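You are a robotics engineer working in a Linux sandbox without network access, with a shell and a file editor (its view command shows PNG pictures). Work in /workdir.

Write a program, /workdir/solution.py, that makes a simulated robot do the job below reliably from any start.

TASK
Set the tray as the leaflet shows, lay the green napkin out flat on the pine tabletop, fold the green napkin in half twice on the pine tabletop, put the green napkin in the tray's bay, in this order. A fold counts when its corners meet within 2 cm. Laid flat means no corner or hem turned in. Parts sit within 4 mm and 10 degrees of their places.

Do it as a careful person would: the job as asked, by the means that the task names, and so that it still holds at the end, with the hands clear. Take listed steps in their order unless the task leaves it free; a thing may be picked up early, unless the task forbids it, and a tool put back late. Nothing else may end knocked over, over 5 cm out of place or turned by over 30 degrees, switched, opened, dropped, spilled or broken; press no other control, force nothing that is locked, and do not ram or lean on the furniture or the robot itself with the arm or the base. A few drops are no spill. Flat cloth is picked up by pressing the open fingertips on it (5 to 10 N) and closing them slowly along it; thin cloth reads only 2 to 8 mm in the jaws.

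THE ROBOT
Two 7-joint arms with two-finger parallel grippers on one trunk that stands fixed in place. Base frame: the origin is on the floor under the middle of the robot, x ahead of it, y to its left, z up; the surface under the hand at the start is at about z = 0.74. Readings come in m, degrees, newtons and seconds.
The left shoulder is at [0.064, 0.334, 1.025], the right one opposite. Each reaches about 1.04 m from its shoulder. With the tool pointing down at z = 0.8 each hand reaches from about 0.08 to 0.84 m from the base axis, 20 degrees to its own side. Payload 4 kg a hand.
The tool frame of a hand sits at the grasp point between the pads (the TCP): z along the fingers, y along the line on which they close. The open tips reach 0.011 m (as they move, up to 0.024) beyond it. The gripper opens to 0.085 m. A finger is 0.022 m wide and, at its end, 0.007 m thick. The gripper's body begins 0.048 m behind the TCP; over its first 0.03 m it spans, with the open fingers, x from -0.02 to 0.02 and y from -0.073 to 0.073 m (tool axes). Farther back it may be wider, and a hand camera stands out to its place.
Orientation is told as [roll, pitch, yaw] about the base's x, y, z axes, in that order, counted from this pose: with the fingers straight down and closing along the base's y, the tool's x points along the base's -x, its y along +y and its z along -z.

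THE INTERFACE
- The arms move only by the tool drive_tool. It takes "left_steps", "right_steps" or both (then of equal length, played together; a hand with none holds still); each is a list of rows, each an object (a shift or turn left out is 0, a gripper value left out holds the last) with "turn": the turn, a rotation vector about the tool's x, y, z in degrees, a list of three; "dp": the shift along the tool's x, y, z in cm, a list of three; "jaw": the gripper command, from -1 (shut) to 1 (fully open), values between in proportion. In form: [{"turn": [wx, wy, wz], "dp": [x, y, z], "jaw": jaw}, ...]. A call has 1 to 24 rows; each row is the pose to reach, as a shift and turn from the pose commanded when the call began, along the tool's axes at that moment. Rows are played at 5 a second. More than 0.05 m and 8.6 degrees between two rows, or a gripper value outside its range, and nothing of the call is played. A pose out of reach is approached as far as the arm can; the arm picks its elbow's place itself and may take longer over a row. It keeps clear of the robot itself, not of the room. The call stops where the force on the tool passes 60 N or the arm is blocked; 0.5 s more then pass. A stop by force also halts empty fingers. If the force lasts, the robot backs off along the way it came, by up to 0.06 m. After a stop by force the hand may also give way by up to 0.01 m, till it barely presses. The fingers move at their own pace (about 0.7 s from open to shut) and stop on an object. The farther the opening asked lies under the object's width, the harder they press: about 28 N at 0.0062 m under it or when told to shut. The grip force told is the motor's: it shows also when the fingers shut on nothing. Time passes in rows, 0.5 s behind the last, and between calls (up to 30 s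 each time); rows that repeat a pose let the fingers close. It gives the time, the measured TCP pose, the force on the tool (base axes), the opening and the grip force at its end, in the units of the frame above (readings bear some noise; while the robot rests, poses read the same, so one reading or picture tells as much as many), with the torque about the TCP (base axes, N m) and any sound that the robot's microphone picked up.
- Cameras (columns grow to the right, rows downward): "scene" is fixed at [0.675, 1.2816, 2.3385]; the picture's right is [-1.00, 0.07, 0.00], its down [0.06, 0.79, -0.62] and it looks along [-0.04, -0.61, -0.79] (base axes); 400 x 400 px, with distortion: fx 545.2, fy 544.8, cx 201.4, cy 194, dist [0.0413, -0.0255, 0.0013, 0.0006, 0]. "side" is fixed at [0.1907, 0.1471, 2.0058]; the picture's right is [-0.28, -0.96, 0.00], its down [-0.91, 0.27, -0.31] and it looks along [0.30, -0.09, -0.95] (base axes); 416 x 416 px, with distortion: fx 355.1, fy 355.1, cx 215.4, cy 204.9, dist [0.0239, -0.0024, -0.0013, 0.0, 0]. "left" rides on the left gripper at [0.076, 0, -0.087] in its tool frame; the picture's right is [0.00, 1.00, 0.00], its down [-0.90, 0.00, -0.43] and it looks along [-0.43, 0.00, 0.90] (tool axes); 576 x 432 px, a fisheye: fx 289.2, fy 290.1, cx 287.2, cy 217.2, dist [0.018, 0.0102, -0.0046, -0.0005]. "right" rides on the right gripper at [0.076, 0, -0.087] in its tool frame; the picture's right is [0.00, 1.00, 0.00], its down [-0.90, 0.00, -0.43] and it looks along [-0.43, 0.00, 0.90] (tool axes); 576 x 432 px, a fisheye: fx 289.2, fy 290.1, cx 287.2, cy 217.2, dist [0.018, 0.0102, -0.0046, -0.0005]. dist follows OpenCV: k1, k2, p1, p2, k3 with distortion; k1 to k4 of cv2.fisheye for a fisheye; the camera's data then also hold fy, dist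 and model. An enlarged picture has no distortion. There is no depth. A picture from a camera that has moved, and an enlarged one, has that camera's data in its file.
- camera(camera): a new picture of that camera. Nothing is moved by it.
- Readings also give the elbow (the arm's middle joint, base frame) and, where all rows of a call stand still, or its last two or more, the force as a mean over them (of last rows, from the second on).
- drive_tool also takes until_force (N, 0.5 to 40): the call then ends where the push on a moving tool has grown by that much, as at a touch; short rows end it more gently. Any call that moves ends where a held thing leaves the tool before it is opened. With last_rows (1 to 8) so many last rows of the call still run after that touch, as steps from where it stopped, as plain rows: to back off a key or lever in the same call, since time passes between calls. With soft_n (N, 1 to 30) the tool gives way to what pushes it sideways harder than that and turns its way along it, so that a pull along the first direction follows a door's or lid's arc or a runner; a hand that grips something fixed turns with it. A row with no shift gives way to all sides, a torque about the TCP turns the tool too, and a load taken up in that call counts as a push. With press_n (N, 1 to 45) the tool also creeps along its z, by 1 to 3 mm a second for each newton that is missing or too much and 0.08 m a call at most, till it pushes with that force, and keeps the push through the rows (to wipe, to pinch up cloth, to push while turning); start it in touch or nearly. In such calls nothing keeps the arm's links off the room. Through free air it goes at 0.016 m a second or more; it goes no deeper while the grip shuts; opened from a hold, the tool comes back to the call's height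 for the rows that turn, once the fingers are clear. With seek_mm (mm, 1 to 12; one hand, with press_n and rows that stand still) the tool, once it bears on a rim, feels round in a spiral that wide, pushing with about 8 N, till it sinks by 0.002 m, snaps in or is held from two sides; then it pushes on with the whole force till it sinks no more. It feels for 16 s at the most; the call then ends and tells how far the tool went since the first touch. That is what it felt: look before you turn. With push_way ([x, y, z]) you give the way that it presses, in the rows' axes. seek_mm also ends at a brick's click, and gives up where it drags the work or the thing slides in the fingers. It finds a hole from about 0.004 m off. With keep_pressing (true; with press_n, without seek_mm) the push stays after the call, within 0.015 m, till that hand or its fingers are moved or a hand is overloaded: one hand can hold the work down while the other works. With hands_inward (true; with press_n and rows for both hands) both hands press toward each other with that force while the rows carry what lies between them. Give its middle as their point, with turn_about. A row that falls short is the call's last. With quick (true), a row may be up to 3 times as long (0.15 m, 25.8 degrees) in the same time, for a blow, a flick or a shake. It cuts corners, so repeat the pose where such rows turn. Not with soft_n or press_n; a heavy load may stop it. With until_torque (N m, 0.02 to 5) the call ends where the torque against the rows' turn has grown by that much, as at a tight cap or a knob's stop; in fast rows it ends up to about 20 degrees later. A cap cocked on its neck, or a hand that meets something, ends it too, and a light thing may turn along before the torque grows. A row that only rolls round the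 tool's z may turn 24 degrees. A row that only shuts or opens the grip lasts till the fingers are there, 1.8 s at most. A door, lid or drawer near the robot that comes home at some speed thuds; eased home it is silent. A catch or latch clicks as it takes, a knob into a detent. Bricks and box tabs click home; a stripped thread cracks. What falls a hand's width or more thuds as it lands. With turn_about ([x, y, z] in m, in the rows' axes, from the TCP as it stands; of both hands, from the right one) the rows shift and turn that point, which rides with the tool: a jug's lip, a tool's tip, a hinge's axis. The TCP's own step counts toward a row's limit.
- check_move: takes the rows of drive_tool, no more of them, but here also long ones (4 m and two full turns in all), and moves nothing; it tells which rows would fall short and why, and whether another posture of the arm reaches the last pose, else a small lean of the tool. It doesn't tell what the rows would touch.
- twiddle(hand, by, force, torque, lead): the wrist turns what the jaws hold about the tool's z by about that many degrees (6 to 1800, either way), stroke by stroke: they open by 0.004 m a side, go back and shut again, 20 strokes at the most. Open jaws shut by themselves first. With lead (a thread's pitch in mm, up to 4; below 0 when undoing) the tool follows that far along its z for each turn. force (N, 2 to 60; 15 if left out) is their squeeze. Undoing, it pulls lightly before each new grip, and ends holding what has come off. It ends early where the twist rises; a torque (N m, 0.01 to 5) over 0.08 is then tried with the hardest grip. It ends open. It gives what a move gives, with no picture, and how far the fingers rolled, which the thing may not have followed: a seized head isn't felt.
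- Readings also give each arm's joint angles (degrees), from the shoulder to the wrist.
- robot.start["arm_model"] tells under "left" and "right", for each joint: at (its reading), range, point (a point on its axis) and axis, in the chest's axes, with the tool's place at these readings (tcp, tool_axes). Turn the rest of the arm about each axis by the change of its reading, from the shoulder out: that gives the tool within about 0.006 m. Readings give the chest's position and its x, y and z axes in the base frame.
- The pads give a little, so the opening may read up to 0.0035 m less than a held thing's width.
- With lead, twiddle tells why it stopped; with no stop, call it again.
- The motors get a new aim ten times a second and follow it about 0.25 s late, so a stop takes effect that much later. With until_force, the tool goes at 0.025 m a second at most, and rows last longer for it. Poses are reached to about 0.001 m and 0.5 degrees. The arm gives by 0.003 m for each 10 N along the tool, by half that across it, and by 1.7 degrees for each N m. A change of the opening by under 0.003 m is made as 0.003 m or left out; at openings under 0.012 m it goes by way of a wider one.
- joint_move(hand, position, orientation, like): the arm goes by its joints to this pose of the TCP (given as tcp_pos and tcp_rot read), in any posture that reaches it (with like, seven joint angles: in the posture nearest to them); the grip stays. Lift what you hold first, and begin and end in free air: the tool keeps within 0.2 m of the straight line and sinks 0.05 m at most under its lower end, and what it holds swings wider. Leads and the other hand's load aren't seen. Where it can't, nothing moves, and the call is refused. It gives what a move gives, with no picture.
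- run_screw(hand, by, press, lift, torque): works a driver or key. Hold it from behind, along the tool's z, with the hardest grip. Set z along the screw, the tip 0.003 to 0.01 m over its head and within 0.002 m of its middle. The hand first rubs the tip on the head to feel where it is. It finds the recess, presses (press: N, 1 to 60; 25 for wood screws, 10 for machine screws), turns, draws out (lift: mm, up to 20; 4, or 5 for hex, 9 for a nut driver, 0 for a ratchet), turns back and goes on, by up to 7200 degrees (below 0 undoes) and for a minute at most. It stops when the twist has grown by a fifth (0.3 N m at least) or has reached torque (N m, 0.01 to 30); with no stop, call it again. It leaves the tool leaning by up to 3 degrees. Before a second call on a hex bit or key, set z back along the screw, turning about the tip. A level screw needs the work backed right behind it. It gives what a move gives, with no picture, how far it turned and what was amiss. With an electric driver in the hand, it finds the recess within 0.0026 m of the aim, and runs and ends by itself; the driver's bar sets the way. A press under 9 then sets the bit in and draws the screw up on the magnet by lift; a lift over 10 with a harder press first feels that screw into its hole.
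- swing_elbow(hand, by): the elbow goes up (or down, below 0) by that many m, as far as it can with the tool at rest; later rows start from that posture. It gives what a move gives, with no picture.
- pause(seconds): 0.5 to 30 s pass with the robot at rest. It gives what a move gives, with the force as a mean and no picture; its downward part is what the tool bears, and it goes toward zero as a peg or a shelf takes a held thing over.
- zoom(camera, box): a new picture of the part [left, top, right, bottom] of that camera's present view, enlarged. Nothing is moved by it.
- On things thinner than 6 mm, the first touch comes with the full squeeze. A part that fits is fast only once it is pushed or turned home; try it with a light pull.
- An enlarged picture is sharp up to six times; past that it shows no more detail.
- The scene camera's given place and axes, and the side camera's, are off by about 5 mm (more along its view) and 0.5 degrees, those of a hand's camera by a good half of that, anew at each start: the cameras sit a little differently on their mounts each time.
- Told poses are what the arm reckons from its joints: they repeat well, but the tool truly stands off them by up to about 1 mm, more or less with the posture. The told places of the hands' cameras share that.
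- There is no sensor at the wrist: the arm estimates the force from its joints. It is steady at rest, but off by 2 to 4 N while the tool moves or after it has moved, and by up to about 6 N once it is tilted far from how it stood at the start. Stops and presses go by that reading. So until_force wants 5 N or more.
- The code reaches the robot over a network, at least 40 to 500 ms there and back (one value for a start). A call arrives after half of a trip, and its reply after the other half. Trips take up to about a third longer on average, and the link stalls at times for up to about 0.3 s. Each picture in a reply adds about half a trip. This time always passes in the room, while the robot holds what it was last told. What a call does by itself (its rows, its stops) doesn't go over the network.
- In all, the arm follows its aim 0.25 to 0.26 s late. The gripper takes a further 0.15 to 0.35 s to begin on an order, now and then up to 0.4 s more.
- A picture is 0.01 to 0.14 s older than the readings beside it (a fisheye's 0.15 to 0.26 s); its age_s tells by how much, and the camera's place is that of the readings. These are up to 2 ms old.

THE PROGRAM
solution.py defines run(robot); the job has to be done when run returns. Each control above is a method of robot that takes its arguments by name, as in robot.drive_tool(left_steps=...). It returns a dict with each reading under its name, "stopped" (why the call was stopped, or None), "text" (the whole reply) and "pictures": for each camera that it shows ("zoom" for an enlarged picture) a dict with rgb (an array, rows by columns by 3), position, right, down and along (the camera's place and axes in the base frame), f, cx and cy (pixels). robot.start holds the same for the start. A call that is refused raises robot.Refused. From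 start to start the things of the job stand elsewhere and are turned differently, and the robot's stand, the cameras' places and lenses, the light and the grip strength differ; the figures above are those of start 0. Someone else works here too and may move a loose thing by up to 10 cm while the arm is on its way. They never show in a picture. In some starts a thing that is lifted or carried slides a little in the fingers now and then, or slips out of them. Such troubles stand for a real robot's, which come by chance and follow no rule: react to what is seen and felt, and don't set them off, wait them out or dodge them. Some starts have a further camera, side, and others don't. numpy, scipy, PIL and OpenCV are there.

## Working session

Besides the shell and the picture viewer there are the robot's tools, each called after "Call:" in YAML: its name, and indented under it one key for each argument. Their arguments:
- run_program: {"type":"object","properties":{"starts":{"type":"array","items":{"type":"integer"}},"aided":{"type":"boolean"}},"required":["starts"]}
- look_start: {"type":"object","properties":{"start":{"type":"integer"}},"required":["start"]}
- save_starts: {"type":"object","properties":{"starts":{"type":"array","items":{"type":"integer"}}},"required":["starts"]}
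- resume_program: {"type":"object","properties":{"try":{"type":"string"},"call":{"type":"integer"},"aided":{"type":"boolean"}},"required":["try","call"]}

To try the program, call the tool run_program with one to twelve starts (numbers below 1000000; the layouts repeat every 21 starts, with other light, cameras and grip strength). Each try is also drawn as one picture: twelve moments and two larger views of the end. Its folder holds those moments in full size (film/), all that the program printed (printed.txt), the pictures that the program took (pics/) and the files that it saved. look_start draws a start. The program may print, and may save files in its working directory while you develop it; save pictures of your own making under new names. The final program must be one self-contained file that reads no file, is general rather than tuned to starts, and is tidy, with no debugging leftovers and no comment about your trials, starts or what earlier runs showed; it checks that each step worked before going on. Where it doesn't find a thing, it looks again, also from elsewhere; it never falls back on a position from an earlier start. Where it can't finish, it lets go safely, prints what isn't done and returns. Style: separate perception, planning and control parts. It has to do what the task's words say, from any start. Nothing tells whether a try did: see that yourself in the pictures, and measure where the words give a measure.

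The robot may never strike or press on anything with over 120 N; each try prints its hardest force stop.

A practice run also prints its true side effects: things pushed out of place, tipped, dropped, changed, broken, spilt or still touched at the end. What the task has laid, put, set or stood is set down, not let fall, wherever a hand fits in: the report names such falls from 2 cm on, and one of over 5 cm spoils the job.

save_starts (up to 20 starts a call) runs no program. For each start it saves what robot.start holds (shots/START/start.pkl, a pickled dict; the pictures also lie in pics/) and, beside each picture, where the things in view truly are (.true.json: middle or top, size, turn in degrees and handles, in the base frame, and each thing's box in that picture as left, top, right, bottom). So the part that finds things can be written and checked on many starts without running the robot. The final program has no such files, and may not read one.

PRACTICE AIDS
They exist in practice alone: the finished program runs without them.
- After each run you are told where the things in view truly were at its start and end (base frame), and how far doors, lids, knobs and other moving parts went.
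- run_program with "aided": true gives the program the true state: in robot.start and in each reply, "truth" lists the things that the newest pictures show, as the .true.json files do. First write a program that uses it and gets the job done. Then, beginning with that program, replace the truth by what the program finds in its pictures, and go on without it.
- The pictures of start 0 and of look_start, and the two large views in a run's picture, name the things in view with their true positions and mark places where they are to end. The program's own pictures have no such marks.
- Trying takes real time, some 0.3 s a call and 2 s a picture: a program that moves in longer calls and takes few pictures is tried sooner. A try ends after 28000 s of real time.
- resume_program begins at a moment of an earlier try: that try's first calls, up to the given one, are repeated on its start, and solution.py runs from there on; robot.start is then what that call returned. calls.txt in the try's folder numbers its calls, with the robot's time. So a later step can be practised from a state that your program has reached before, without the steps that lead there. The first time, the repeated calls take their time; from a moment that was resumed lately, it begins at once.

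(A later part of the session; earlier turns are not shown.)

```bash
cd /workdir; cat src/p4_napkin.py src/q1_poses.py src/q2_grasps.py src/q3_folds.py
```

```text
@dataclass(frozen=True, eq=False)
class Sheet:
    """The napkin as it lies: a rectangle, the points seen on its outline, and how much of the rectangle it fills."""
    frame: Frame
    half: np.ndarray
    outline: np.ndarray
    filled: float

    @property
    def middle(self):
        return self.frame.point((0, 0), TABLE_Z)

    def point(self, ahead, left):
        """A point given in shares of the half sides."""
        return self.frame.point(self.half * [ahead, left], TABLE_Z)

    def corner(self, ahead, left):
        """A corner, where the last stretches of its two sides meet."""
        inward = self.half - self.frame.local(self.outline) * [ahead, left]
        ends = [inward[(abs(inward[:, k]) < 0.015) & (abs(inward[:, 1 - k] - 0.04) < 0.03), k] for k in (0, 1)]
        return self.frame.point((self.half - [np.percentile(end, 20) if len(end) > 20 else 0 for end in ends]) * [ahead, left], TABLE_Z)

    def ragged(self):
        """How far the outline strays from the rectangle, as it does at a corner or hem that is turned in."""
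        return abs((abs(self.frame.local(self.outline)) - self.half).max(1)).max()

    def is_flat(self, size):
        """Whether it has its full size and all its corners."""
        tips = [norm(self.outline - self.corner(*signs)[:2]).min() for signs in product((-1, 1), repeat=2)]
        return abs(2 * self.half - size).max() < 0.012 and self.ragged() < 0.018 and max(tips) < 0.012


def napkin_cover(picture, cells, cell, near_edge):
    """Which cells the napkin covers and which are in view. Its green checks tell it from everything else, and its
    cream ones from the tabletop round it."""
    seen = picture.sees(cells)
    green = picture.sample(picture.tint @ GREENNESS, cells) * seen
    pale = picture.sample(picture.tinged(CREAM_TINT), cells)
    checks = ndimage.binary_opening(green > 0.12, iterations=2)
    close_by = ndimage.distance_transform_edt(~checks) * cell < 1.6 * CHECK_SIDE
    on_table = seen & (cells[..., 0] > near_edge + 0.004)
    bare = np.float32(on_table & ~close_by)
    sheen = cv2.blur(np.clip(pale, 0, 0.8) * bare, (81, 81)) / (cv2.blur(bare, (81, 81)) + 1e-3)
    cover = ndimage.binary_opening(close_by & ((green > 0.06) | (on_table & (pale > 0.5 + 0.7 * sheen))), iterations=2)
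    cover = cv2.morphologyEx(np.uint8(cover), cv2.MORPH_CLOSE, cv2.getStructuringElement(cv2.MORPH_ELLIPSE, (33, 33)))
    patches, count = ndimage.label(cover)
    sizes = np.bincount(patches[checks], minlength=count + 1)
    return ndimage.binary_fill_holes((patches == sizes.argmax()) & (patches > 0)), seen


def find_napkin(picture, centre, half, near_edge, yaw=0.0):
    """The napkin, where it lies within a level square and is turned by about yaw; or None."""
    cell = 0.001
    cells = Frame(*centre[:2], 0).point(grid((-half, half), (-half, half), cell), centre[2])
    cover, seen = napkin_cover(picture, cells, cell, near_edge)
    if cover.sum() * cell ** 2 < 0.004:
        return None
    rim = cover & ~ndimage.binary_erosion(cover)
    outline = cells[rim & ndimage.binary_erosion(seen, iterations=5)][:, :2]
    if len(outline) < 100:
        return None

    def sides(turn):
        """For each side of a rectangle so turned, its distance from the centre and how many points lie on it."""
        reaches = (outline - centre[:2]) @ unit(turn + np.r_[0:360:90])[:, :2].T
        bins = np.arange(-1.5 * half, 1.5 * half, cell)
        counts = ndimage.gaussian_filter1d(np.array([np.histogram(reach, bins)[0] for reach in reaches.T], float), 2)
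        counts *= bins[1:] > reaches.max(0)[:, None] - 0.04
        return bins[counts.argmax(1)] + cell, counts.max(1)

    turn = max(yaw + np.r_[-45:45:1.5], key=lambda turn: sides(turn)[1].sum())
    turn = max(turn + np.r_[-1.5:1.6:0.25], key=lambda turn: sides(turn)[1].sum())
    reach = sides(turn)[0]
    frame = Frame(*Frame(*centre[:2], turn).point((reach[:2] - reach[2:]) / 2, 0)[:2], turn)
    size = reach[:2] + reach[2:]
    return Sheet(frame, size / 2, outline, cover.sum() * cell ** 2 / max(size.prod(), 1e-4))


# ======================================================================================================
# Planning
# ======================================================================================================
# A pose is [x, y, z, heading, lean x, lean y]: the TCP, the direction of the camera's side of the hand, and
# how far the wrist leans from upright toward +x and +y.

def pose(point, heading=0.0, lean=(0.0, 0.0)):
    return np.r_[point, heading, lean[:2]].astype(float)


REST = {'left': pose([0.46, 0.38, 1.05]), 'right': pose([0.46, -0.30, 1.05])}


def shifted(q, offset):
    return q + np.r_[offset, 0, 0, 0]


def tool_axes(q):
    lean = Rot.from_rotvec([-q[5], q[4], 0], degrees=True)
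    return (lean * Rot.from_euler('z', q[3], degrees=True)).as_matrix() * [1, -1, -1]


def pose_of(point, axes, near_heading):
    back = -axes[:, 2]
    lean = unit(bearing(back)) * np.degrees(np.arctan2(norm(back[:2]), back[2]))
    heading = bearing(Rot.from_rotvec([lean[1], -lean[0], 0], degrees=True).apply(axes[:, 0]))
    return pose(point, near_heading + wrap(heading - near_heading), lean)


def tips_at(point, heading, lean=(0.0, 0.0), gap=0.0, inset=0.0):
    """The pose that has the point between the fingers, inset behind their tips."""
    q = pose(point, heading, lean)
    return shifted(q, -tool_axes(q)[:, 2] * (tip_length(gap) - inset))


def posture(hand, q):
    """Joint angles for a pose with the elbow straight up, and the wrist's distance from the shoulder."""
    axes = tool_axes(q)
    wrist = q[:3] - HAND_LENGTH * axes[:, 2] - SHOULDER[hand]
    span = norm(wrist)
    d = np.clip(span, 0.15, UPPER_ARM + FOREARM - 1e-4)
    azimuth = bearing(wrist)
    rise = np.arccos((UPPER_ARM ** 2 + d ** 2 - FOREARM ** 2) / (2 * UPPER_ARM * d))
    shoulder = np.degrees(np.arctan2(norm(wrist[:2]), wrist[2]) - rise)
    elbow = np.degrees(np.arccos((d ** 2 - UPPER_ARM ** 2 - FOREARM ** 2) / (2 * UPPER_ARM * FOREARM)))
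    forearm = Rot.from_euler('ZY', [azimuth, shoulder + elbow], degrees=True).as_matrix()
    relative = forearm.T @ axes
    swivel, bend = bearing(relative[:, 2]), np.degrees(np.arccos(np.clip(relative[2, 2], -1, 1)))
    if abs(swivel) > 90:
        swivel, bend = wrap(swivel + 180), -bend
    roll = bearing((Rot.from_euler('ZY', [swivel, bend], degrees=True).as_matrix().T @ relative)[:, 0])
    plain_roll = azimuth - q[3]
    roll = plain_roll + wrap(roll + 180 - plain_roll)
    side = 1 if hand == 'left' else -1
    return np.array([-side * azimuth, shoulder, 0, elbow, side * swivel, bend, side * roll]), span


def arm_strain(hand, q):
    """0 for a comfortable pose; 1 and more for one that the arm should not be sent to."""
    joints, span = posture(hand, q)
    return max(0, (span - 0.66) / 0.058, (0.33 - span) / 0.06, (abs(joints[5]) - 95) / 17, (28 - joints[5]) / 16,
               (abs(joints[6]) - 110) / 45)


def elbow_of(hand, q):
    """Where the elbow is when it stands straight up."""
    joints = posture(hand, q)[0]
    return SHOULDER[hand] + UPPER_ARM * Rot.from_euler('ZY', [joints[0] * (-1 if hand == 'left' else 1), joints[1]], degrees=True).apply(UP)


def smooth_paths(starts, goals, step, hold):
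    """Rows that take the hands together through their way points, starting and ending gently."""
    ways = {hand: np.vstack([starts[hand], goal]) for hand, goal in goals.items()}
    legs = [np.diff(way, axis=0) for way in ways.values()]
    lengths = np.max([np.maximum(norm(leg[:, :3]) / step, norm(leg[:, 3:]) / 8) for leg in legs], axis=0)
    knots = np.r_[0, np.cumsum(lengths + 1e-6)]
    count = int(np.ceil(knots[-1]))
    speed = np.r_[0.5, np.ones(count), 0.5] if count > 2 else np.ones(count)
    stations = np.r_[np.cumsum(speed) / speed.sum(), np.ones(hold)] * knots[-1]
    return {hand: np.array([np.interp(stations, knots, column) for column in way.T]).T for hand, way in ways.items()}


def in_open_view(local):
    """Whether points, given in a hand camera's axes, show in its picture clear of the open fingers."""
    flat = local[..., :2]
    u, v = np.moveaxis(flat / (norm(flat)[..., None] + 1e-9) * np.arctan2(norm(flat), local[..., 2])[..., None], -1, 0)
    return (np.hypot(u, v) < 0.95) & (v > -0.70) & ((v < 0.10) | ((abs(u) < 0.27) & (v < 0.52)))


def view_pose(hand, points, height, heading, clearance=None):
    """A reachable pose whose camera, that high over the points, sees them from as nearly above as it can."""
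    points = np.atleast_2d(points)
    middle = points.mean(0)
    home = bearing(SHOULDER[hand] - middle)
    best, least = None, np.inf
    for back in (0, 0.03, 0.06, 0.10, 0.15, 0.20, 0.26):
        eye = middle + back * unit(home) + height * UP
        for pitch in (0, -12, -24):
            for lean in (0, 10, 20, 30, 40, -15):
                q = pose(eye, heading, pitch * unit(heading) + lean * unit(home))
                axes = tool_axes(q)
                q[:3] -= axes @ CAMERA_SEAT
                local = (points - eye) @ axes @ CAMERA_AXES
                off_centre = norm(local.mean(0)[:2] / local.mean(0)[2] - [0, -0.2])
                cost = 20 * (1 - in_open_view(local).mean()) + 6 * back / height + 2 * off_centre + norm(q[4:]) / 100
                if cost >= least:
                    continue
                strain = arm_strain(hand, q)
                if strain < 1 and cost + strain / 2 < least and (clearance is None or clearance(q) > 0.02):
                    best, least = q, cost + strain / 2
    return best


def hand_points(gap):
    """Points on the outside of the hand, its camera and the wrist, in the hand's own axes."""
    wrist = [ring(radius, -back, 12) for back, radius in ((0.10, 0.05), (0.14, 0.055), (0.19, 0.065), (0.25, 0.05), (0.31, 0.06))]
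    return np.vstack(hand_pieces(gap) + wrist + [CAMERA_SEAT + box((0.023, 0.022), [-0.03, 0.015])])


@dataclass(frozen=True)
class Solid:
    """An upright box with rounded corners. Without sides it is a cylinder, with a taper a wedge."""
    frame: Frame
    half: tuple
    radius: float
    top: float
    taper: float = 0.0

    def distance(self, points):
        outside = abs(self.frame.local(points)) - self.half
        outside[..., 0] = (outside[..., 0] + self.taper * (points[..., 2] - TABLE_Z)) / np.hypot(1, self.taper)
        flat = norm(np.maximum(outside, 0)) + np.minimum(outside.max(-1), 0) - self.radius
        above = points[..., 2] - self.top
        return np.hypot(np.maximum(flat, 0), np.maximum(above, 0)) + np.minimum(np.maximum(flat, above), 0)


def solid_of(part):
    top = part.points(shape_of(part.kind))[:, 2].max()
    if part.kind is CARD:
        return Solid(Frame(*part.foot[:2], part.yaw), (0.001, CARD.radius), 0, top)
    return Solid(Frame(*part.foot[:2], 0), (0, 0), part.kind.radius, top)


def leaflet_solid(corner):
    middle = Frame(*corner.point(LEAFLET_HALF, 0)[:2], corner.yaw)
    return Solid(middle, LEAFLET_HALF, 0, TABLE_Z + LEAFLET_HEIGHT, LEAFLET_HALF[0] / LEAFLET_HEIGHT)


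def wall_beyond(right_edge):
    return Solid(Frame(0, right_edge - WALL_GAP - 1, 0), (2, 1), 0, 2)


def clearance(hand, q, outline, solids):
    """How far a hand and its elbow keep from the solids. The arm swings its elbow to the right as the hand turns left."""
    elbow = elbow_of(hand, q)
    elbow[1] -= ELBOW_ROOM + 0.0008 * max(0, q[3] - bearing(elbow - SHOULDER[hand]))
    points = np.vstack([q[:3] + outline @ tool_axes(q).T, elbow])
    return min(points[:, 2].min() - TABLE_Z + 0.008, *(solid.distance(points).min() for solid in solids))


def route(hand, start, goal, outline, solids):
    """Way points for a hand that keep it clear of the solids, by as small a detour as will do."""
    def cost(way):
        poses = np.vstack([np.linspace(a, b, 7)[1:] for a, b in zip([start] + way, way)])
        crowding = sum(max(0, 0.02 - clearance(hand, q, outline, solids)) for q in poses) / len(way)
        strain = max(arm_strain(hand, q) for q in poses)
        return 20 * crowding + norm(np.diff([start] + way, axis=0)[:, :3]).sum() + 10 * max(0, strain - 1)

    detours = [np.array([-back, 0, rise]) for back in (0, 0.05, 0.10, 0.16) for rise in (0, 0.05, 0.10)][1:]
    if cost([goal]) < norm((goal - start)[:3]) + 0.02:
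        return [goal]
    return min([[goal]] + [[shifted((start + goal) / 2, detour), goal] for detour in detours]
               + [[shifted(start, detour), shifted(goal, detour), goal] for detour in detours], key=cost)


@dataclass(frozen=True)
class Grasp:
    """How the hand takes a part: the width between its pads, its heading at the pick, its pitch, and its turn on the way."""
    width: float
    heading: float
    pitch: float
    turn: float = 0.0

    @property
    def open_gap(self):
        return max(self.width + 0.011, 0.02)

    @property
    def loose_gap(self):
        return max(self.width + 0.006, 0.013)

    def pose(self, part):
        return tips_at(part.foot + part.kind.grip * UP, self.heading, self.pitch * unit(self.heading), self.width, inset=0.011)


def stance_cost(part, grasp, outline, solids):
    """How awkward it is to hold a part thus; infinite where the arm or the neighbours forbid it."""
    q = grasp.pose(part)
    strain = max(arm_strain('right', shifted(q, rise * UP)) for rise in (0, CARRY_RISE))
    if strain >= 1:
        return np.inf
    room = clearance('right', q, outline, solids)
    return np.inf if room < 0.002 else strain ** 2 + 4 * max(0, 1 - room / 0.012) ** 2


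def plan_grasp(part, goal, solids):
    """The least awkward grasp that serves both to pick a part up and to set it down at its goal, or None.
    A card may be taken by its edges or by its faces."""
    ways = [(2 * part.kind.radius, np.r_[-150:181:10])]
    if part.kind is CARD:
        ways = [(2 * CARD.radius, part.yaw + np.r_[-180, 0, 180]), (0.002, part.yaw + np.r_[-90, 90])]
    turn = wrap(goal.yaw - part.yaw)
    turns = [turn, turn - 360 * np.sign(turn)] if part.kind is CARD or part.kind.grooves else [None]
    best, least = None, np.inf
    for pitch, (width, headings) in product((0, -10, -20, 10, -28, 20, -35, -42, 30, 38, -50, -57), ways):
        cost = (pitch / 25) ** 2 * (2 if pitch > 0 else 1)
        if cost >= least:
            continue
        grasps = [Grasp(width, heading, pitch) for heading in headings]
        pick_outline, place_outline = hand_points(grasps[0].open_gap), hand_points(grasps[0].loose_gap)
        picks = np.array([stance_cost(part, grasp, pick_outline, solids) for grasp in grasps])
        for turn in turns:
            ends = headings + (turn or 0)
            places = np.array([stance_cost(goal, Grasp(width, heading, pitch), place_outline, solids) for heading in ends])
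            total = cost + picks[:, None] + places + (abs(ends - headings[:, None]) + abs(ends - goal.yaw)) / 200
            if turn is not None:
                total = np.where(np.eye(len(headings)), total, np.inf)
            i, j = argmax(-total)
            if total[i, j] < least:
                best, least = replace(grasps[i], turn=ends[j] - headings[i]), total[i, j]
    return best


def in_hand(part, q):
    """A part's place in the axes of a hand that holds it."""
    axes = tool_axes(q)
    return replace(part, foot=(part.foot - q[:3]) @ axes, axes=axes.T @ part.axes)


def in_room(held, q):
    axes = tool_axes(q)
    return replace(held, foot=q[:3] + axes @ held.foot, axes=axes @ held.axes)


def pose_for(held, goal, near_heading):
    """The pose that brings a held part to a goal."""
    axes = goal.axes @ held.axes.T
    return pose_of(goal.foot - axes @ held.foot, axes, near_heading)


# The napkin is moved about under pressing fingertips. To be lifted, its near hem is slid just over the table's
# edge, where the fingers take it by its faces; they then turn it upright and lay it over.

PAIR_GAP, SINGLE_GAP, HEM_GAP = 0.06, 0.075, 0.04
SIDE = {'left': 1, 'right': -1}
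HEM_INSET = 0.02


def press_pose(point, heading, gap, lean=(0.0, 0.0)):
    """The pose that has the open fingertips just touching the napkin."""
    q = tips_at(np.r_[point[:2], NAPKIN_Z], heading, lean, gap)
    return shifted(q, abs(tool_axes(q)[2]) @ [0.009, 0.005, 0] * UP)


def pair_poses(frame, spot, spacing, tilt, swing):
    """Both hands on the napkin, to the left and right of a spot on it. The right wrist leans toward its shoulder."""
    stances = {'left': (frame.yaw + 90, 5), 'right': (frame.yaw - 90 - swing, tilt)}
    return {hand: press_pose(frame.point(np.add(spot, (0, SIDE[hand] * spacing / 2)), 0), heading, PAIR_GAP, lean * unit(heading))
            for hand, (heading, lean) in stances.items()}


def plan_drag(frames, ahead, solids):
    """Poses in which both hands take the open napkin through some places, pressing as far apart as there is room for."""
    outline = hand_points(PAIR_GAP)
    best, least = None, np.inf
    for back, narrower, tilt, swing in product((0, 0.03, 0.06, 0.10), (0, 0.04, 0.08), (20, 27, 33), (0, 30)):
        cost = 6 * (back + narrower) + (tilt + swing) / 200
        if cost < least:
            way = [pair_poses(frame, (ahead - back, narrower / 2), 0.24 - narrower, tilt, swing) for frame in frames]
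            strain = max(arm_strain(hand, shifted(q, rise * UP)) for pair in way for hand, q in pair.items() for rise in (0, 0.05))
            room = min(clearance('right', pair['right'], outline, solids) for pair in way)
            cost += strain / 4 + 10 * max(0, strain - 0.9) + 200 * max(0, 0.008 - room)
            if cost < least:
                best, least = way, cost
    return best


def hem_grips(corners, near_edge, spacing=None):
    """Where the fingertips take the hem: one hand by each corner, or both by the left one, where the layers lie higher."""
    left = np.array([near_edge - 0.0025, corners['left'][1] - HEM_INSET, TABLE_Z])
    if spacing is None:
        return {'left': left, 'right': np.array([left[0], corners['right'][1] + HEM_INSET, TABLE_Z])}
    return {'left': left + 0.0005 * UP, 'right': left + [0, -spacing, 0.004]}


def hem_pose(hand, point, near_edge, turned=0.0, gap=0.0):
    """The pose that has the fingertips on the hem: across it as it lies (turned = 0), or holding it upright (1)."""
    side, slant = SIDE[hand], (56 if near_edge < 0.29 else 50)
    lying = np.r_[side * (90 - slant), 50 * unit(180 - side * slant)[:2]]
    angles = lying + turned * (np.array([side * 90, 0, side * 37]) - lying)
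    return tips_at(point, angles[0], angles[1:], gap)


def hem_approach(grips, near_edge):
    """Poses that bring the hands from above to just short of their grips, and last the poses at the grips."""
    return [{hand: hem_pose(hand, grip + [-back, -aside * (hand == 'right'), rise], near_edge, gap=0.02) for hand, grip in grips.items()}
            for back, aside, rise in ((0.01, 0.10, 0.16), (0.02, 0, 0.05), (0.032, 0, 0), (0, 0, 0))]


def hem_poses(point, spacing, near_edge, turned=1.0, skew=0.0):
    """Both hands holding the hem, to the left and right of a point."""
    return {hand: hem_pose(hand, point + side * np.array([skew, spacing / 2, 0]), near_edge, turned) for hand, side in SIDE.items()}


def fold_arc(y, spacing, near_edge):
    """Poses that lift the hem until it is turned over and bring it most of the way to the far hem."""
    return [hem_poses(np.array([near_edge + ahead, y, NAPKIN_Z + rise]), spacing, near_edge, turned) for ahead, rise, turned in (
        (0, 0.025, 0), (0.01, 0.10, 0.4), (0.02, 0.19, 0.7), (0.04, 0.18, 0.85), (0.08, 0.13, 1), (0.15, 0.075, 1), (0.18, 0.045, 1))]


def mirrored(grip, held_corner, lower_corner):
    """Where a point near a held corner belongs once the fold is made."""
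    return lower_corner + (grip - held_corner) * [-1, 1, 0]


def first_landing(targets, y, spacing, near_edge):
    """Where the hands let go of the first fold, given where their grips belong. The hem falls forward as it is
    released, and it cannot be shifted sideways without being skewed, so the two errors are shared."""
    middle, skew = (targets['left'] + targets['right']) / 2, (targets['left'] - targets['right'])[0] / 2
    share = (skew - (middle[1] - y)) / 2 + 0.0005
    return hem_poses(np.array([middle[0] - 0.0165, y - share - 0.002, TABLE_Z + 0.013]), spacing, near_edge, skew=0.9 * share - 0.001)


def second_landing(targets, y, spacing, near_edge):
    """The same for the second fold, where all corners lie by the left hand."""
    return hem_poses(np.r_[targets['left'][:2] + [-0.014, 0.005 - spacing / 2], TABLE_Z + 0.017], spacing, near_edge)


LAY = dict(x0=0.098, x1=-0.058, z0=0.165, z1=0.024, power=1.25)


def bay_way(y, spacing, near_edge, tray):
    """Poses that carry the folded napkin, hanging, over the far side of the bay, and poses that lay it down from there."""
    def over_bay(ahead, rise):
        return hem_poses(tray.point(BAY_CENTRE + [ahead, 0.009], TABLE_Z + rise), spacing, near_edge)

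    lift = [hem_poses(np.array([near_edge + ahead, y, TABLE_Z + rise]), spacing, near_edge, turned)
            for ahead, rise, turned in ((0, 0.028, 0), (0.05, 0.12, 0.5), (0.16, 0.21, 1))]
    carry = [over_bay(0.015, 0.21), over_bay(LAY['x0'], 0.21), over_bay(LAY['x0'], 0.175)]
    return lift + carry, [over_bay(LAY['x0'] + (LAY['x1'] - LAY['x0']) * k, LAY['z0'] + (LAY['z1'] - LAY['z0']) * k ** LAY['power']) for k in np.linspace(0, 1, 9)]
```

```bash
cd /workdir; cat src/r1_arms.py src/r2_bench.py src/r3_tray.py
```

```text
# ======================================================================================================
# Control
# ======================================================================================================

class Arms:
    """Moves the hands through poses and takes pictures with their cameras."""

    def __init__(self, robot):
        self.robot = robot
        self.reading = robot.start
        self.heading = dict.fromkeys(HANDS, 0.0)
        self.camera = {hand: Camera(np.zeros(6)) for hand in HANDS}

    def call(self, control, **arguments):
        try:
            return getattr(self.robot, control)(**arguments)
        except self.robot.Refused as refusal:
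            raise Trouble(f'{control} was refused: {refusal}') from None

    def pose(self, hand):
        axes = Rot.from_euler('xyz', self.reading[hand + '_tcp_rot'], degrees=True).as_matrix() * [-1, 1, -1]
        return pose_of(self.reading[hand + '_tcp_pos'], axes, self.heading[hand])

    def gap(self, hand):
        return self.reading[hand + '_finger_gap']

    def grips(self, hand):
        return self.reading[hand + '_grasp_force'] > 12

    def stopped(self):
        return self.reading['stopped'] or ''

    def lost(self):
        return 'held thing' in self.stopped()

    def play(self, paths, gap=None, **options):
        """Plays rows of poses, in as many calls as they need, up to the first stop."""
        base = {hand: self.pose(hand) for hand in paths}
        jaw = {} if gap is None else {'jaw': float(np.clip(2 * gap / FULL_GAP - 1, -1, 1))}
        count = len(next(iter(paths.values())))
        for rows in np.array_split(np.arange(count), -(-count // 24)):
            steps = {}
            for hand, path in paths.items():
                back = tool_axes(base[hand]).T
                steps[hand + '_steps'] = [
                    dict(dp=(100 * back @ (path[row][:3] - base[hand][:3])).tolist(),
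                         turn=Rot.from_matrix(back @ tool_axes(path[row])).as_rotvec(degrees=True).tolist(), **jaw)
                    for row in rows]
                self.heading[hand] = (base[hand][3] + path[rows[-1]][3]) / 2
                base[hand] = path[rows[-1]]
            self.reading = self.call('drive_tool', **steps, **options)
            for hand in paths:
                self.heading[hand] = self.pose(hand)[3]
                if options:
                    base[hand] = self.pose(hand)
            if self.stopped() or any(norm((self.pose(hand) - base[hand])[:3]) > 0.02 for hand in paths):
                break

    def move(self, goals, gap=None, step=0.04, hold=0, **options):
        """Takes hands through poses: {hand: pose or poses}, or a list of such with one pose a hand. It ends early,
        without complaint, at a touch that the options ask for or, unless a gap is set, where a held thing is lost."""
        if isinstance(goals, list):
            goals = {hand: [goal[hand] for goal in goals] for hand in goals[0]}
        goals = {hand: np.atleast_2d(goal) for hand, goal in goals.items()}
        paths = smooth_paths({hand: self.pose(hand) for hand in goals}, goals, step, hold)
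        for _ in range(4):
            self.play(paths, gap, **options)
            if gap is None or not self.lost():
                break
            done = np.argmin(sum(norm((path - self.pose(hand)) / [1, 1, 1, 300, 300, 300]) for hand, path in paths.items()))
            paths = {hand: path[done:] for hand, path in paths.items()}
        for hand, goal in goals.items():
            if norm((self.pose(hand) - goal[-1])[:3]) > 0.015 and not (options or self.lost()):
                raise Trouble(f'the {hand} hand fell short of its goal: {self.stopped() or "out of reach"}')

    def shift(self, hands, offset, **options):
        self.move({hand: shifted(self.pose(hand), offset) for hand in hands}, **options)

    def wait(self, hands, rows, gap=None, **options):
        self.play({hand: [self.pose(hand)] * rows for hand in hands}, gap, **options)

    def shut(self, hands):
        for rows in (3, 1, 1, 1):
            self.wait(hands, rows, 0.0)
            if not self.stopped() and all(self.grips(hand) for hand in hands):
                return

    def reseat(self, hand, q):
        """Goes to a pose in free air by the joints, so that the elbow ends up and the wrist unwound."""
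        turn = Rot.from_matrix(tool_axes(q) * [-1, 1, -1]).as_euler('xyz', degrees=True)
        self.reading = self.call('joint_move', hand=hand, position=q[:3].tolist(), orientation=turn.tolist(),
                                 like=posture(hand, q)[0].tolist())
        self.heading[hand] = q[3]

    def raise_elbow(self, hand, tolerance=0.06):
        if norm(self.reading[hand + '_elbow'] - elbow_of(hand, self.pose(hand))) > tolerance:
            self.reading = self.call('swing_elbow', hand=hand, by=0.2)

    def look(self, hand):
        return self._picture(hand, self.call('camera', camera=hand)['pictures'][hand])

    def zoom(self, hand, points):
        """An enlarged picture of the part of the hand camera's view that holds the points."""
        axes = tool_axes(self.pose(hand)) @ CAMERA_AXES
        view = self._picture(hand, {**self.robot.start['pictures'][hand], **dict(zip(('right', 'down', 'along'), axes.T))})
        pixels = view.project(np.reshape(points, (-1, 3)))
        half = np.clip(np.ptp(pixels, axis=0).max() / 2, 20, view.height / 2)
        middle = np.clip((pixels.min(0) + pixels.max(0)) / 2, half, [view.width - half, view.height - half])
        return self._picture(hand, self.call('zoom', camera=hand, box=np.r_[middle - half, middle + half].tolist())['pictures']['zoom'])

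    def _picture(self, hand, data):
        return Picture(data, self.camera[hand], self.pose(hand)[:3], self.gap(hand))


class Bench:
    """Takes the cameras to where they see things, and keeps what they have shown of the table."""

    def __init__(self, arms):
        self.arms = arms
        self.tray = self.leaflet = self.card_block = self.near_edge = self.right_edge = None
        self.loose, self.filled = [], []

    def solids(self, but=None):
        """Everything that the hands have to keep clear of."""
        solids = [Solid(self.tray, TRAY_HALF, 0, TRAY_TOP)]
        solids += [solid_of(part) for part in self.loose + [place.part(self.tray) for place in self.filled] if part is not but]
        if self.card_block:
            solids.append(Solid(self.card_block, CARD_BLOCK_HALF, 0, CARD_BLOCK_TOP))
        if self.leaflet:
            solids.append(leaflet_solid(self.leaflet))
        if self.right_edge is not None:
            solids.append(wall_beyond(self.right_edge))
        return solids

    def travel(self, hand, q, gap=None, load=None):
        """Moves a hand round what stands in its way, with the points of its load if it has one."""
        outline = hand_points(gap or self.arms.gap(hand))
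        if load is not None:
            outline = np.vstack([outline, load])
        self.mind_elbow(hand)
        self.arms.move({hand: route(hand, self.arms.pose(hand), q, outline, self.solids())}, gap, hold=1)

    def mind_elbow(self, hand):
        near_wall = self.right_edge is not None and self.arms.reading[hand + '_elbow'][1] < self.right_edge + 0.09
        self.arms.raise_elbow(hand, 0.025 if near_wall else 0.07)

    def view(self, hand, points, height, heading=0):
        outline, solids = hand_points(FULL_GAP), self.solids()
        for rise, turn in product((0, 0.05, 0.12), (0, -45, 45)):
            q = view_pose(hand, points, height + rise, heading + turn, lambda q: clearance(hand, q, outline, solids))
            if q is not None:
                return self.travel(hand, q, FULL_GAP)
        raise Trouble(f'the {hand} hand cannot get a view of {np.mean(points, axis=0).round(2)}')

    def park(self, hand):
        self.travel(hand, REST[hand], FULL_GAP)

    def get_bearings(self):
        """Finds the tray, the leaflet and the table's edges, and corrects the seats of both cameras on the tray."""
        for hand in HANDS:
            self.arms.reseat(hand, REST[hand])
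        pictures = [self.locate_tray()]
        beside = self.tray.point((0, -TRAY_HALF[1] - 0.14), TABLE_Z)
        for offset in ((-0.08, 0), (0.18, 0), (0.10, -0.05), (-0.15, -0.05)):
            self.view('right', square(beside + np.r_[offset, 0], 0.14), 0.39)
            pictures.append(self.arms.look('right'))
            self.leaflet = find_leaflet(pictures[-1], self.tray) if offset[0] > 0 else self.leaflet
            edges = self._edges(pictures, beside)
            if self.leaflet and edges:
                break
        else:
            raise Trouble("the leaflet or the table's edges were not found")
        self.near_edge, self.right_edge = edges
        pictures += [self._tray_picture('right', 0.19, 0), self._tray_picture('right', 0.28, -70)]
        self.tray = fit_tray(pictures, self.tray, 0.008, self.arms.camera['right'])[0]
        self.near_edge, self.right_edge = self._edges(pictures[:-2], beside) or edges
        self.park('right')
        self.view('left', square(self.tray.point((0, 0.15), TABLE_Z), 0.2), 0.40)
        pictures = [self.arms.look('left'), self._tray_picture('left', 0.18, -20)]
        fit_tray(pictures, self.tray, 0.008, self.arms.camera['left'], movable=False)
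        self.park('left')

    def locate_tray(self):
        """Looks over the table from above until the tray shows; returns that picture."""
        for x, y in ((0.45, -0.25), (0.55, -0.10), (0.35, -0.10), (0.50, -0.40)):
            self.arms.move({'right': pose([x, y, 1.15], 0, (-15, 0))}, hold=1)
            picture = self.arms.look('right')
            tray = find_tray(picture)
            if tray:
                self.tray = tray
                return picture
        raise Trouble('the tray was not found')

    def check_tray(self, picture):
        """Takes the tray's place anew from a close picture; tells whether it showed where it was thought to be."""
        tray, support = fit_tray([picture], self.tray, 0.006)
        if support > 0.25:
            self.tray = tray
        return support > 0.25

    def inspect(self, centre, half, height):
        """Looks at a level square; notes and returns the parts that stand there."""
        points = square(centre, half + 0.02, 0.06)
        self.view('right', points, height)
        picture = self.arms.zoom('right', points)
        found = [part for part in spot_all(picture, centre, half) if self._may_stand(part)]
        self.loose = found + [part for part in self.loose if all(norm(part.foot - other.foot) > 0.025 for other in found)]
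        self.card_block = next((Frame(*part.foot[:2], part.yaw) for part in found if part.kind is CARD), self.card_block)
        return found

    def search(self, kind):
        """Inspects the table square by square, beginning beside the tray, until a part of a kind is known."""
        for y in np.r_[0.15:0.75:0.24]:
            for x in np.r_[0.12:0.55:0.18]:
                self.inspect(np.array([self.near_edge + x, self.right_edge + y, TABLE_Z]), 0.135, 0.37)
            if any(part.kind is kind for part in self.loose):
                return
        raise Trouble(f'no {kind.name} was found standing on the table')

    def _may_stand(self, part):
        """Whether a find is a part, rather than a print on the leaflet or something in the tray seen at a wrong height."""
        return all(solid.distance(part.foot[None])[0] > 0.005 for solid in (leaflet_solid(self.leaflet), self.solids()[0]))

    def _tray_picture(self, hand, height, heading):
        points = self.tray.point((0.115, 0), TRAY_TOP) + box((0.075, 0.125), [0])
        self.view(hand, points, height, heading)
        return self.arms.zoom(hand, points)

    @staticmethod
    def _edges(pictures, origin):
        reaches = [[reach for picture in pictures if (reach := table_edge(picture, origin, outward, half))]
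                   for outward, half in ((180, 0.13), (-90, 0.2))]
        return all(reaches) and (origin[0] - np.median(reaches[0]), origin[1] - np.median(reaches[1]))


class TrayJob:
    """Sets the parts into the tray with the right hand, in the leaflet's order."""

    def __init__(self, bench):
        self.bench, self.arms = bench, bench.arms
        self.place = self.grasp = self.held = self.goal_yaw = None

    def run(self):
        for self.place in LEAFLET_STEPS:
            if not any(self.fill() for _ in range(6)):
                raise Trouble(f'the {self.place.kind.name} could not be set')
            self.bench.filled.append(self.place)

    def fill(self):
        """One attempt to fetch a part and seat it; tells whether it sits."""
        part, tray = self.sight(self.place.kind), self.bench.tray
        self.grasp = plan_grasp(part, self.place.part(tray), self.bench.solids(but=part))
        if self.grasp is None:
            raise Trouble(f'the hand has no room to take the {part.kind.name}')
        self.goal_yaw = part.yaw + self.grasp.turn - tray.yaw
        part = self.approach(part)
        if part is None:
            return False
        if not (self.pick(part) and self.carry() and self.seat()):
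            self.withdraw(self.grasp.open_gap)
            return False
        self.withdraw(self.grasp.loose_gap)
        return self.verify()

    def sight(self, kind):
        """The nearest loose part of a kind, as a close look from above shows it."""
        bench = self.bench
        for _ in range(4):
            if not any(part.kind is kind for part in bench.loose):
                bench.search(kind)
            guess = min((part for part in bench.loose if part.kind is kind), key=lambda part: part.foot[0])
            centre = guess.foot - (0.006 * UP if kind is CARD else 0)
            found = [part for part in bench.inspect(centre, 0.075, 0.20) if part.kind is kind]
            part = next((part for part in found if norm(part.foot - guess.foot) < 0.025), None)
            if part and kind.grooves:
                picture = self.arms.zoom('right', square(part.foot, 0.04, 0.04))
                fitted = fit_standing(picture, part, 0.003)
                return self.renew(part, replace(fitted, axes=yaw_axes(pumpkin_turn(picture, fitted)[0])))
            if part:
                return part
            bench.loose = [part for part in bench.loose if part is not guess]
            bench.inspect(centre, 0.135, 0.37)
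        raise Trouble(f'the {kind.name} did not show in a close look')

    def renew(self, old, new):
        self.bench.loose[self.bench.loose.index(old)] = new
        return new

    def approach(self, part):
        """Brings the open hand over a part; returns the part as seen from there, or None if it is no longer there."""
        over = shifted(self.grasp.pose(part), (part.kind.height - part.kind.grip + 0.035) * UP)
        self.bench.travel('right', shifted(over, 0.04 * UP), FULL_GAP)
        self.bench.mind_elbow('right')
        self.arms.move({'right': over}, hold=1)
        seen = fit_standing(self.arms.zoom('right', square(part.foot, 0.04, 0.07)), part, 0.005)
        if seen.support < 0.55 or norm(seen.foot - part.foot) > 0.005 or abs(wrap(seen.yaw - part.yaw)) > 5:
            self.arms.shift(['right'], 0.04 * UP)
            return None
        return self.renew(part, seen)

    def pick(self, part):
        """Takes a part and lifts it; tells whether the fingers shut on it."""
        arms, q = self.arms, self.grasp.pose(part)
        arms.wait(['right'], 2, self.grasp.open_gap)
        arms.move({'right': [shifted(q, 0.8 * (arms.pose('right') - q)[2] * UP), q]}, step=0.005, hold=1, until_force=10)
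        if not arms.stopped():
            arms.shut(['right'])
        if not self.holds():
            return False
        self.bench.loose.remove(part)
        self.held = in_hand(part, arms.pose('right'))
        self.held.foot[1] = 0
        arms.shift(['right'], 0.02 * UP, step=0.01)
        if self.holds():
            arms.shift(['right'], (SEAT_Z + CARRY_RISE - self.carried().foot[2]) * UP, step=0.03)
        return True

    def holds(self):
        arms, gap = self.arms, self.arms.gap('right')
        return arms.grips('right') and gap > 0.0003 and abs(gap - self.grasp.width) < 0.004 and not arms.lost()

    def carried(self):
        return in_room(self.held, self.arms.pose('right'))

    def over_seat(self, height, nudge=(0, 0)):
        """The pose that has the held part's foot at a height over its seat."""
        goal = self.place.part(self.bench.tray, self.goal_yaw)
        return pose_for(self.held, replace(goal, foot=np.r_[goal.foot[:2] + nudge, height]), self.grasp.heading + self.grasp.turn)

    def carry(self):
        """Brings the held part over its seat and takes aim; tells whether it is still held."""
        for _ in range(2):
            if self.holds():
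                self.bench.travel('right', self.over_seat(SEAT_Z + CARRY_RISE), load=self.held.points(shape_of(self.held.kind)))
            if self.holds():
                self.arms.move({'right': self.over_seat(self.place.rim + 0.024)}, step=0.03, hold=1)
            if not self.holds() or self.aim(0.002):
                return self.holds()
            self.arms.shift(['right'], 0.08 * UP)
            self.bench.locate_tray()
        raise Trouble('the tray does not show under the hand')

    def aim(self, leeway):
        """Measures the tray and the held part in one picture, so that the camera's errors cancel; tells whether the tray showed."""
        part = self.carried()
        picture = self.arms.zoom('right', square(part.foot, 0.06, part.kind.height))
        seen = fit_held(picture, part)
        if seen.support > 0.55 and norm(seen.foot - part.foot) < leeway:
            self.held = in_hand(seen, self.arms.pose('right'))
        return self.bench.check_tray(picture)

    def seat(self):
        """Lowers the held part until it stands in its seat; tells whether it is still held.

        A part that bears too early is on the rim or has slid down in the fingers. Setting it on the rim on purpose
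        tells its true height, and a picture taken there tells how far it is from its seat.
        """
        place = self.place
        if self.touch(0, (0, 0)):
            return self.holds()
        for _ in range(2):
            self.touch(place.rim - place.floor + 0.004, (-0.005, 0))
            self.held = in_hand(replace(self.carried(), foot=np.r_[self.carried().foot[:2], place.rim]), self.arms.pose('right'))
            self.aim(0.004)
            for nudge in ((0, 0), (7, 0), (-7, 0), (0, 10), (0, -10), (14, 0), (-14, 0)):
                if self.touch(0.004, np.array(nudge) * 1e-4):
                    return self.holds()
        raise Trouble(f'the {place.kind.name} does not go into its seat')

    def touch(self, rise, nudge):
        """Raises the held part, moves it over its seat and lowers it until it bears; tells whether it got past the rim."""
        arms = self.arms
        height = self.carried().foot[2] + rise
        arms.move({'right': [shifted(arms.pose('right'), rise * UP), self.over_seat(height, nudge)]}, step=0.012, hold=1)
        if self.holds():
            arms.move({'right': self.over_seat(self.place.floor - 0.008, nudge)}, step=0.005, until_force=6)
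        return not self.holds() or self.carried().foot[2] < self.place.rim - 0.003

    def withdraw(self, gap):
        """Opens the fingers and raises them over the parts."""
        self.arms.wait(['right'], 3, gap)
        q = self.arms.pose('right')
        self.arms.move({'right': [shifted(q, 0.02 * UP), shifted(q, max(0.03, TABLE_Z + 0.14 - q[2]) * UP)]}, gap, step=0.025)

    def verify(self):
        """Looks at the seat from above; a part that is there but does not sit right counts as loose again."""
        place = self.place
        points = square(place.part(self.bench.tray).foot, 0.05, place.kind.height)
        self.bench.view('right', points, 0.18)
        picture = self.arms.zoom('right', points)
        self.bench.check_tray(picture)
        part, sits = fit_seated(picture, place, self.bench.tray)
        if not sits and part.support > 0.5:
            self.bench.loose.append(part)
        return sits
```

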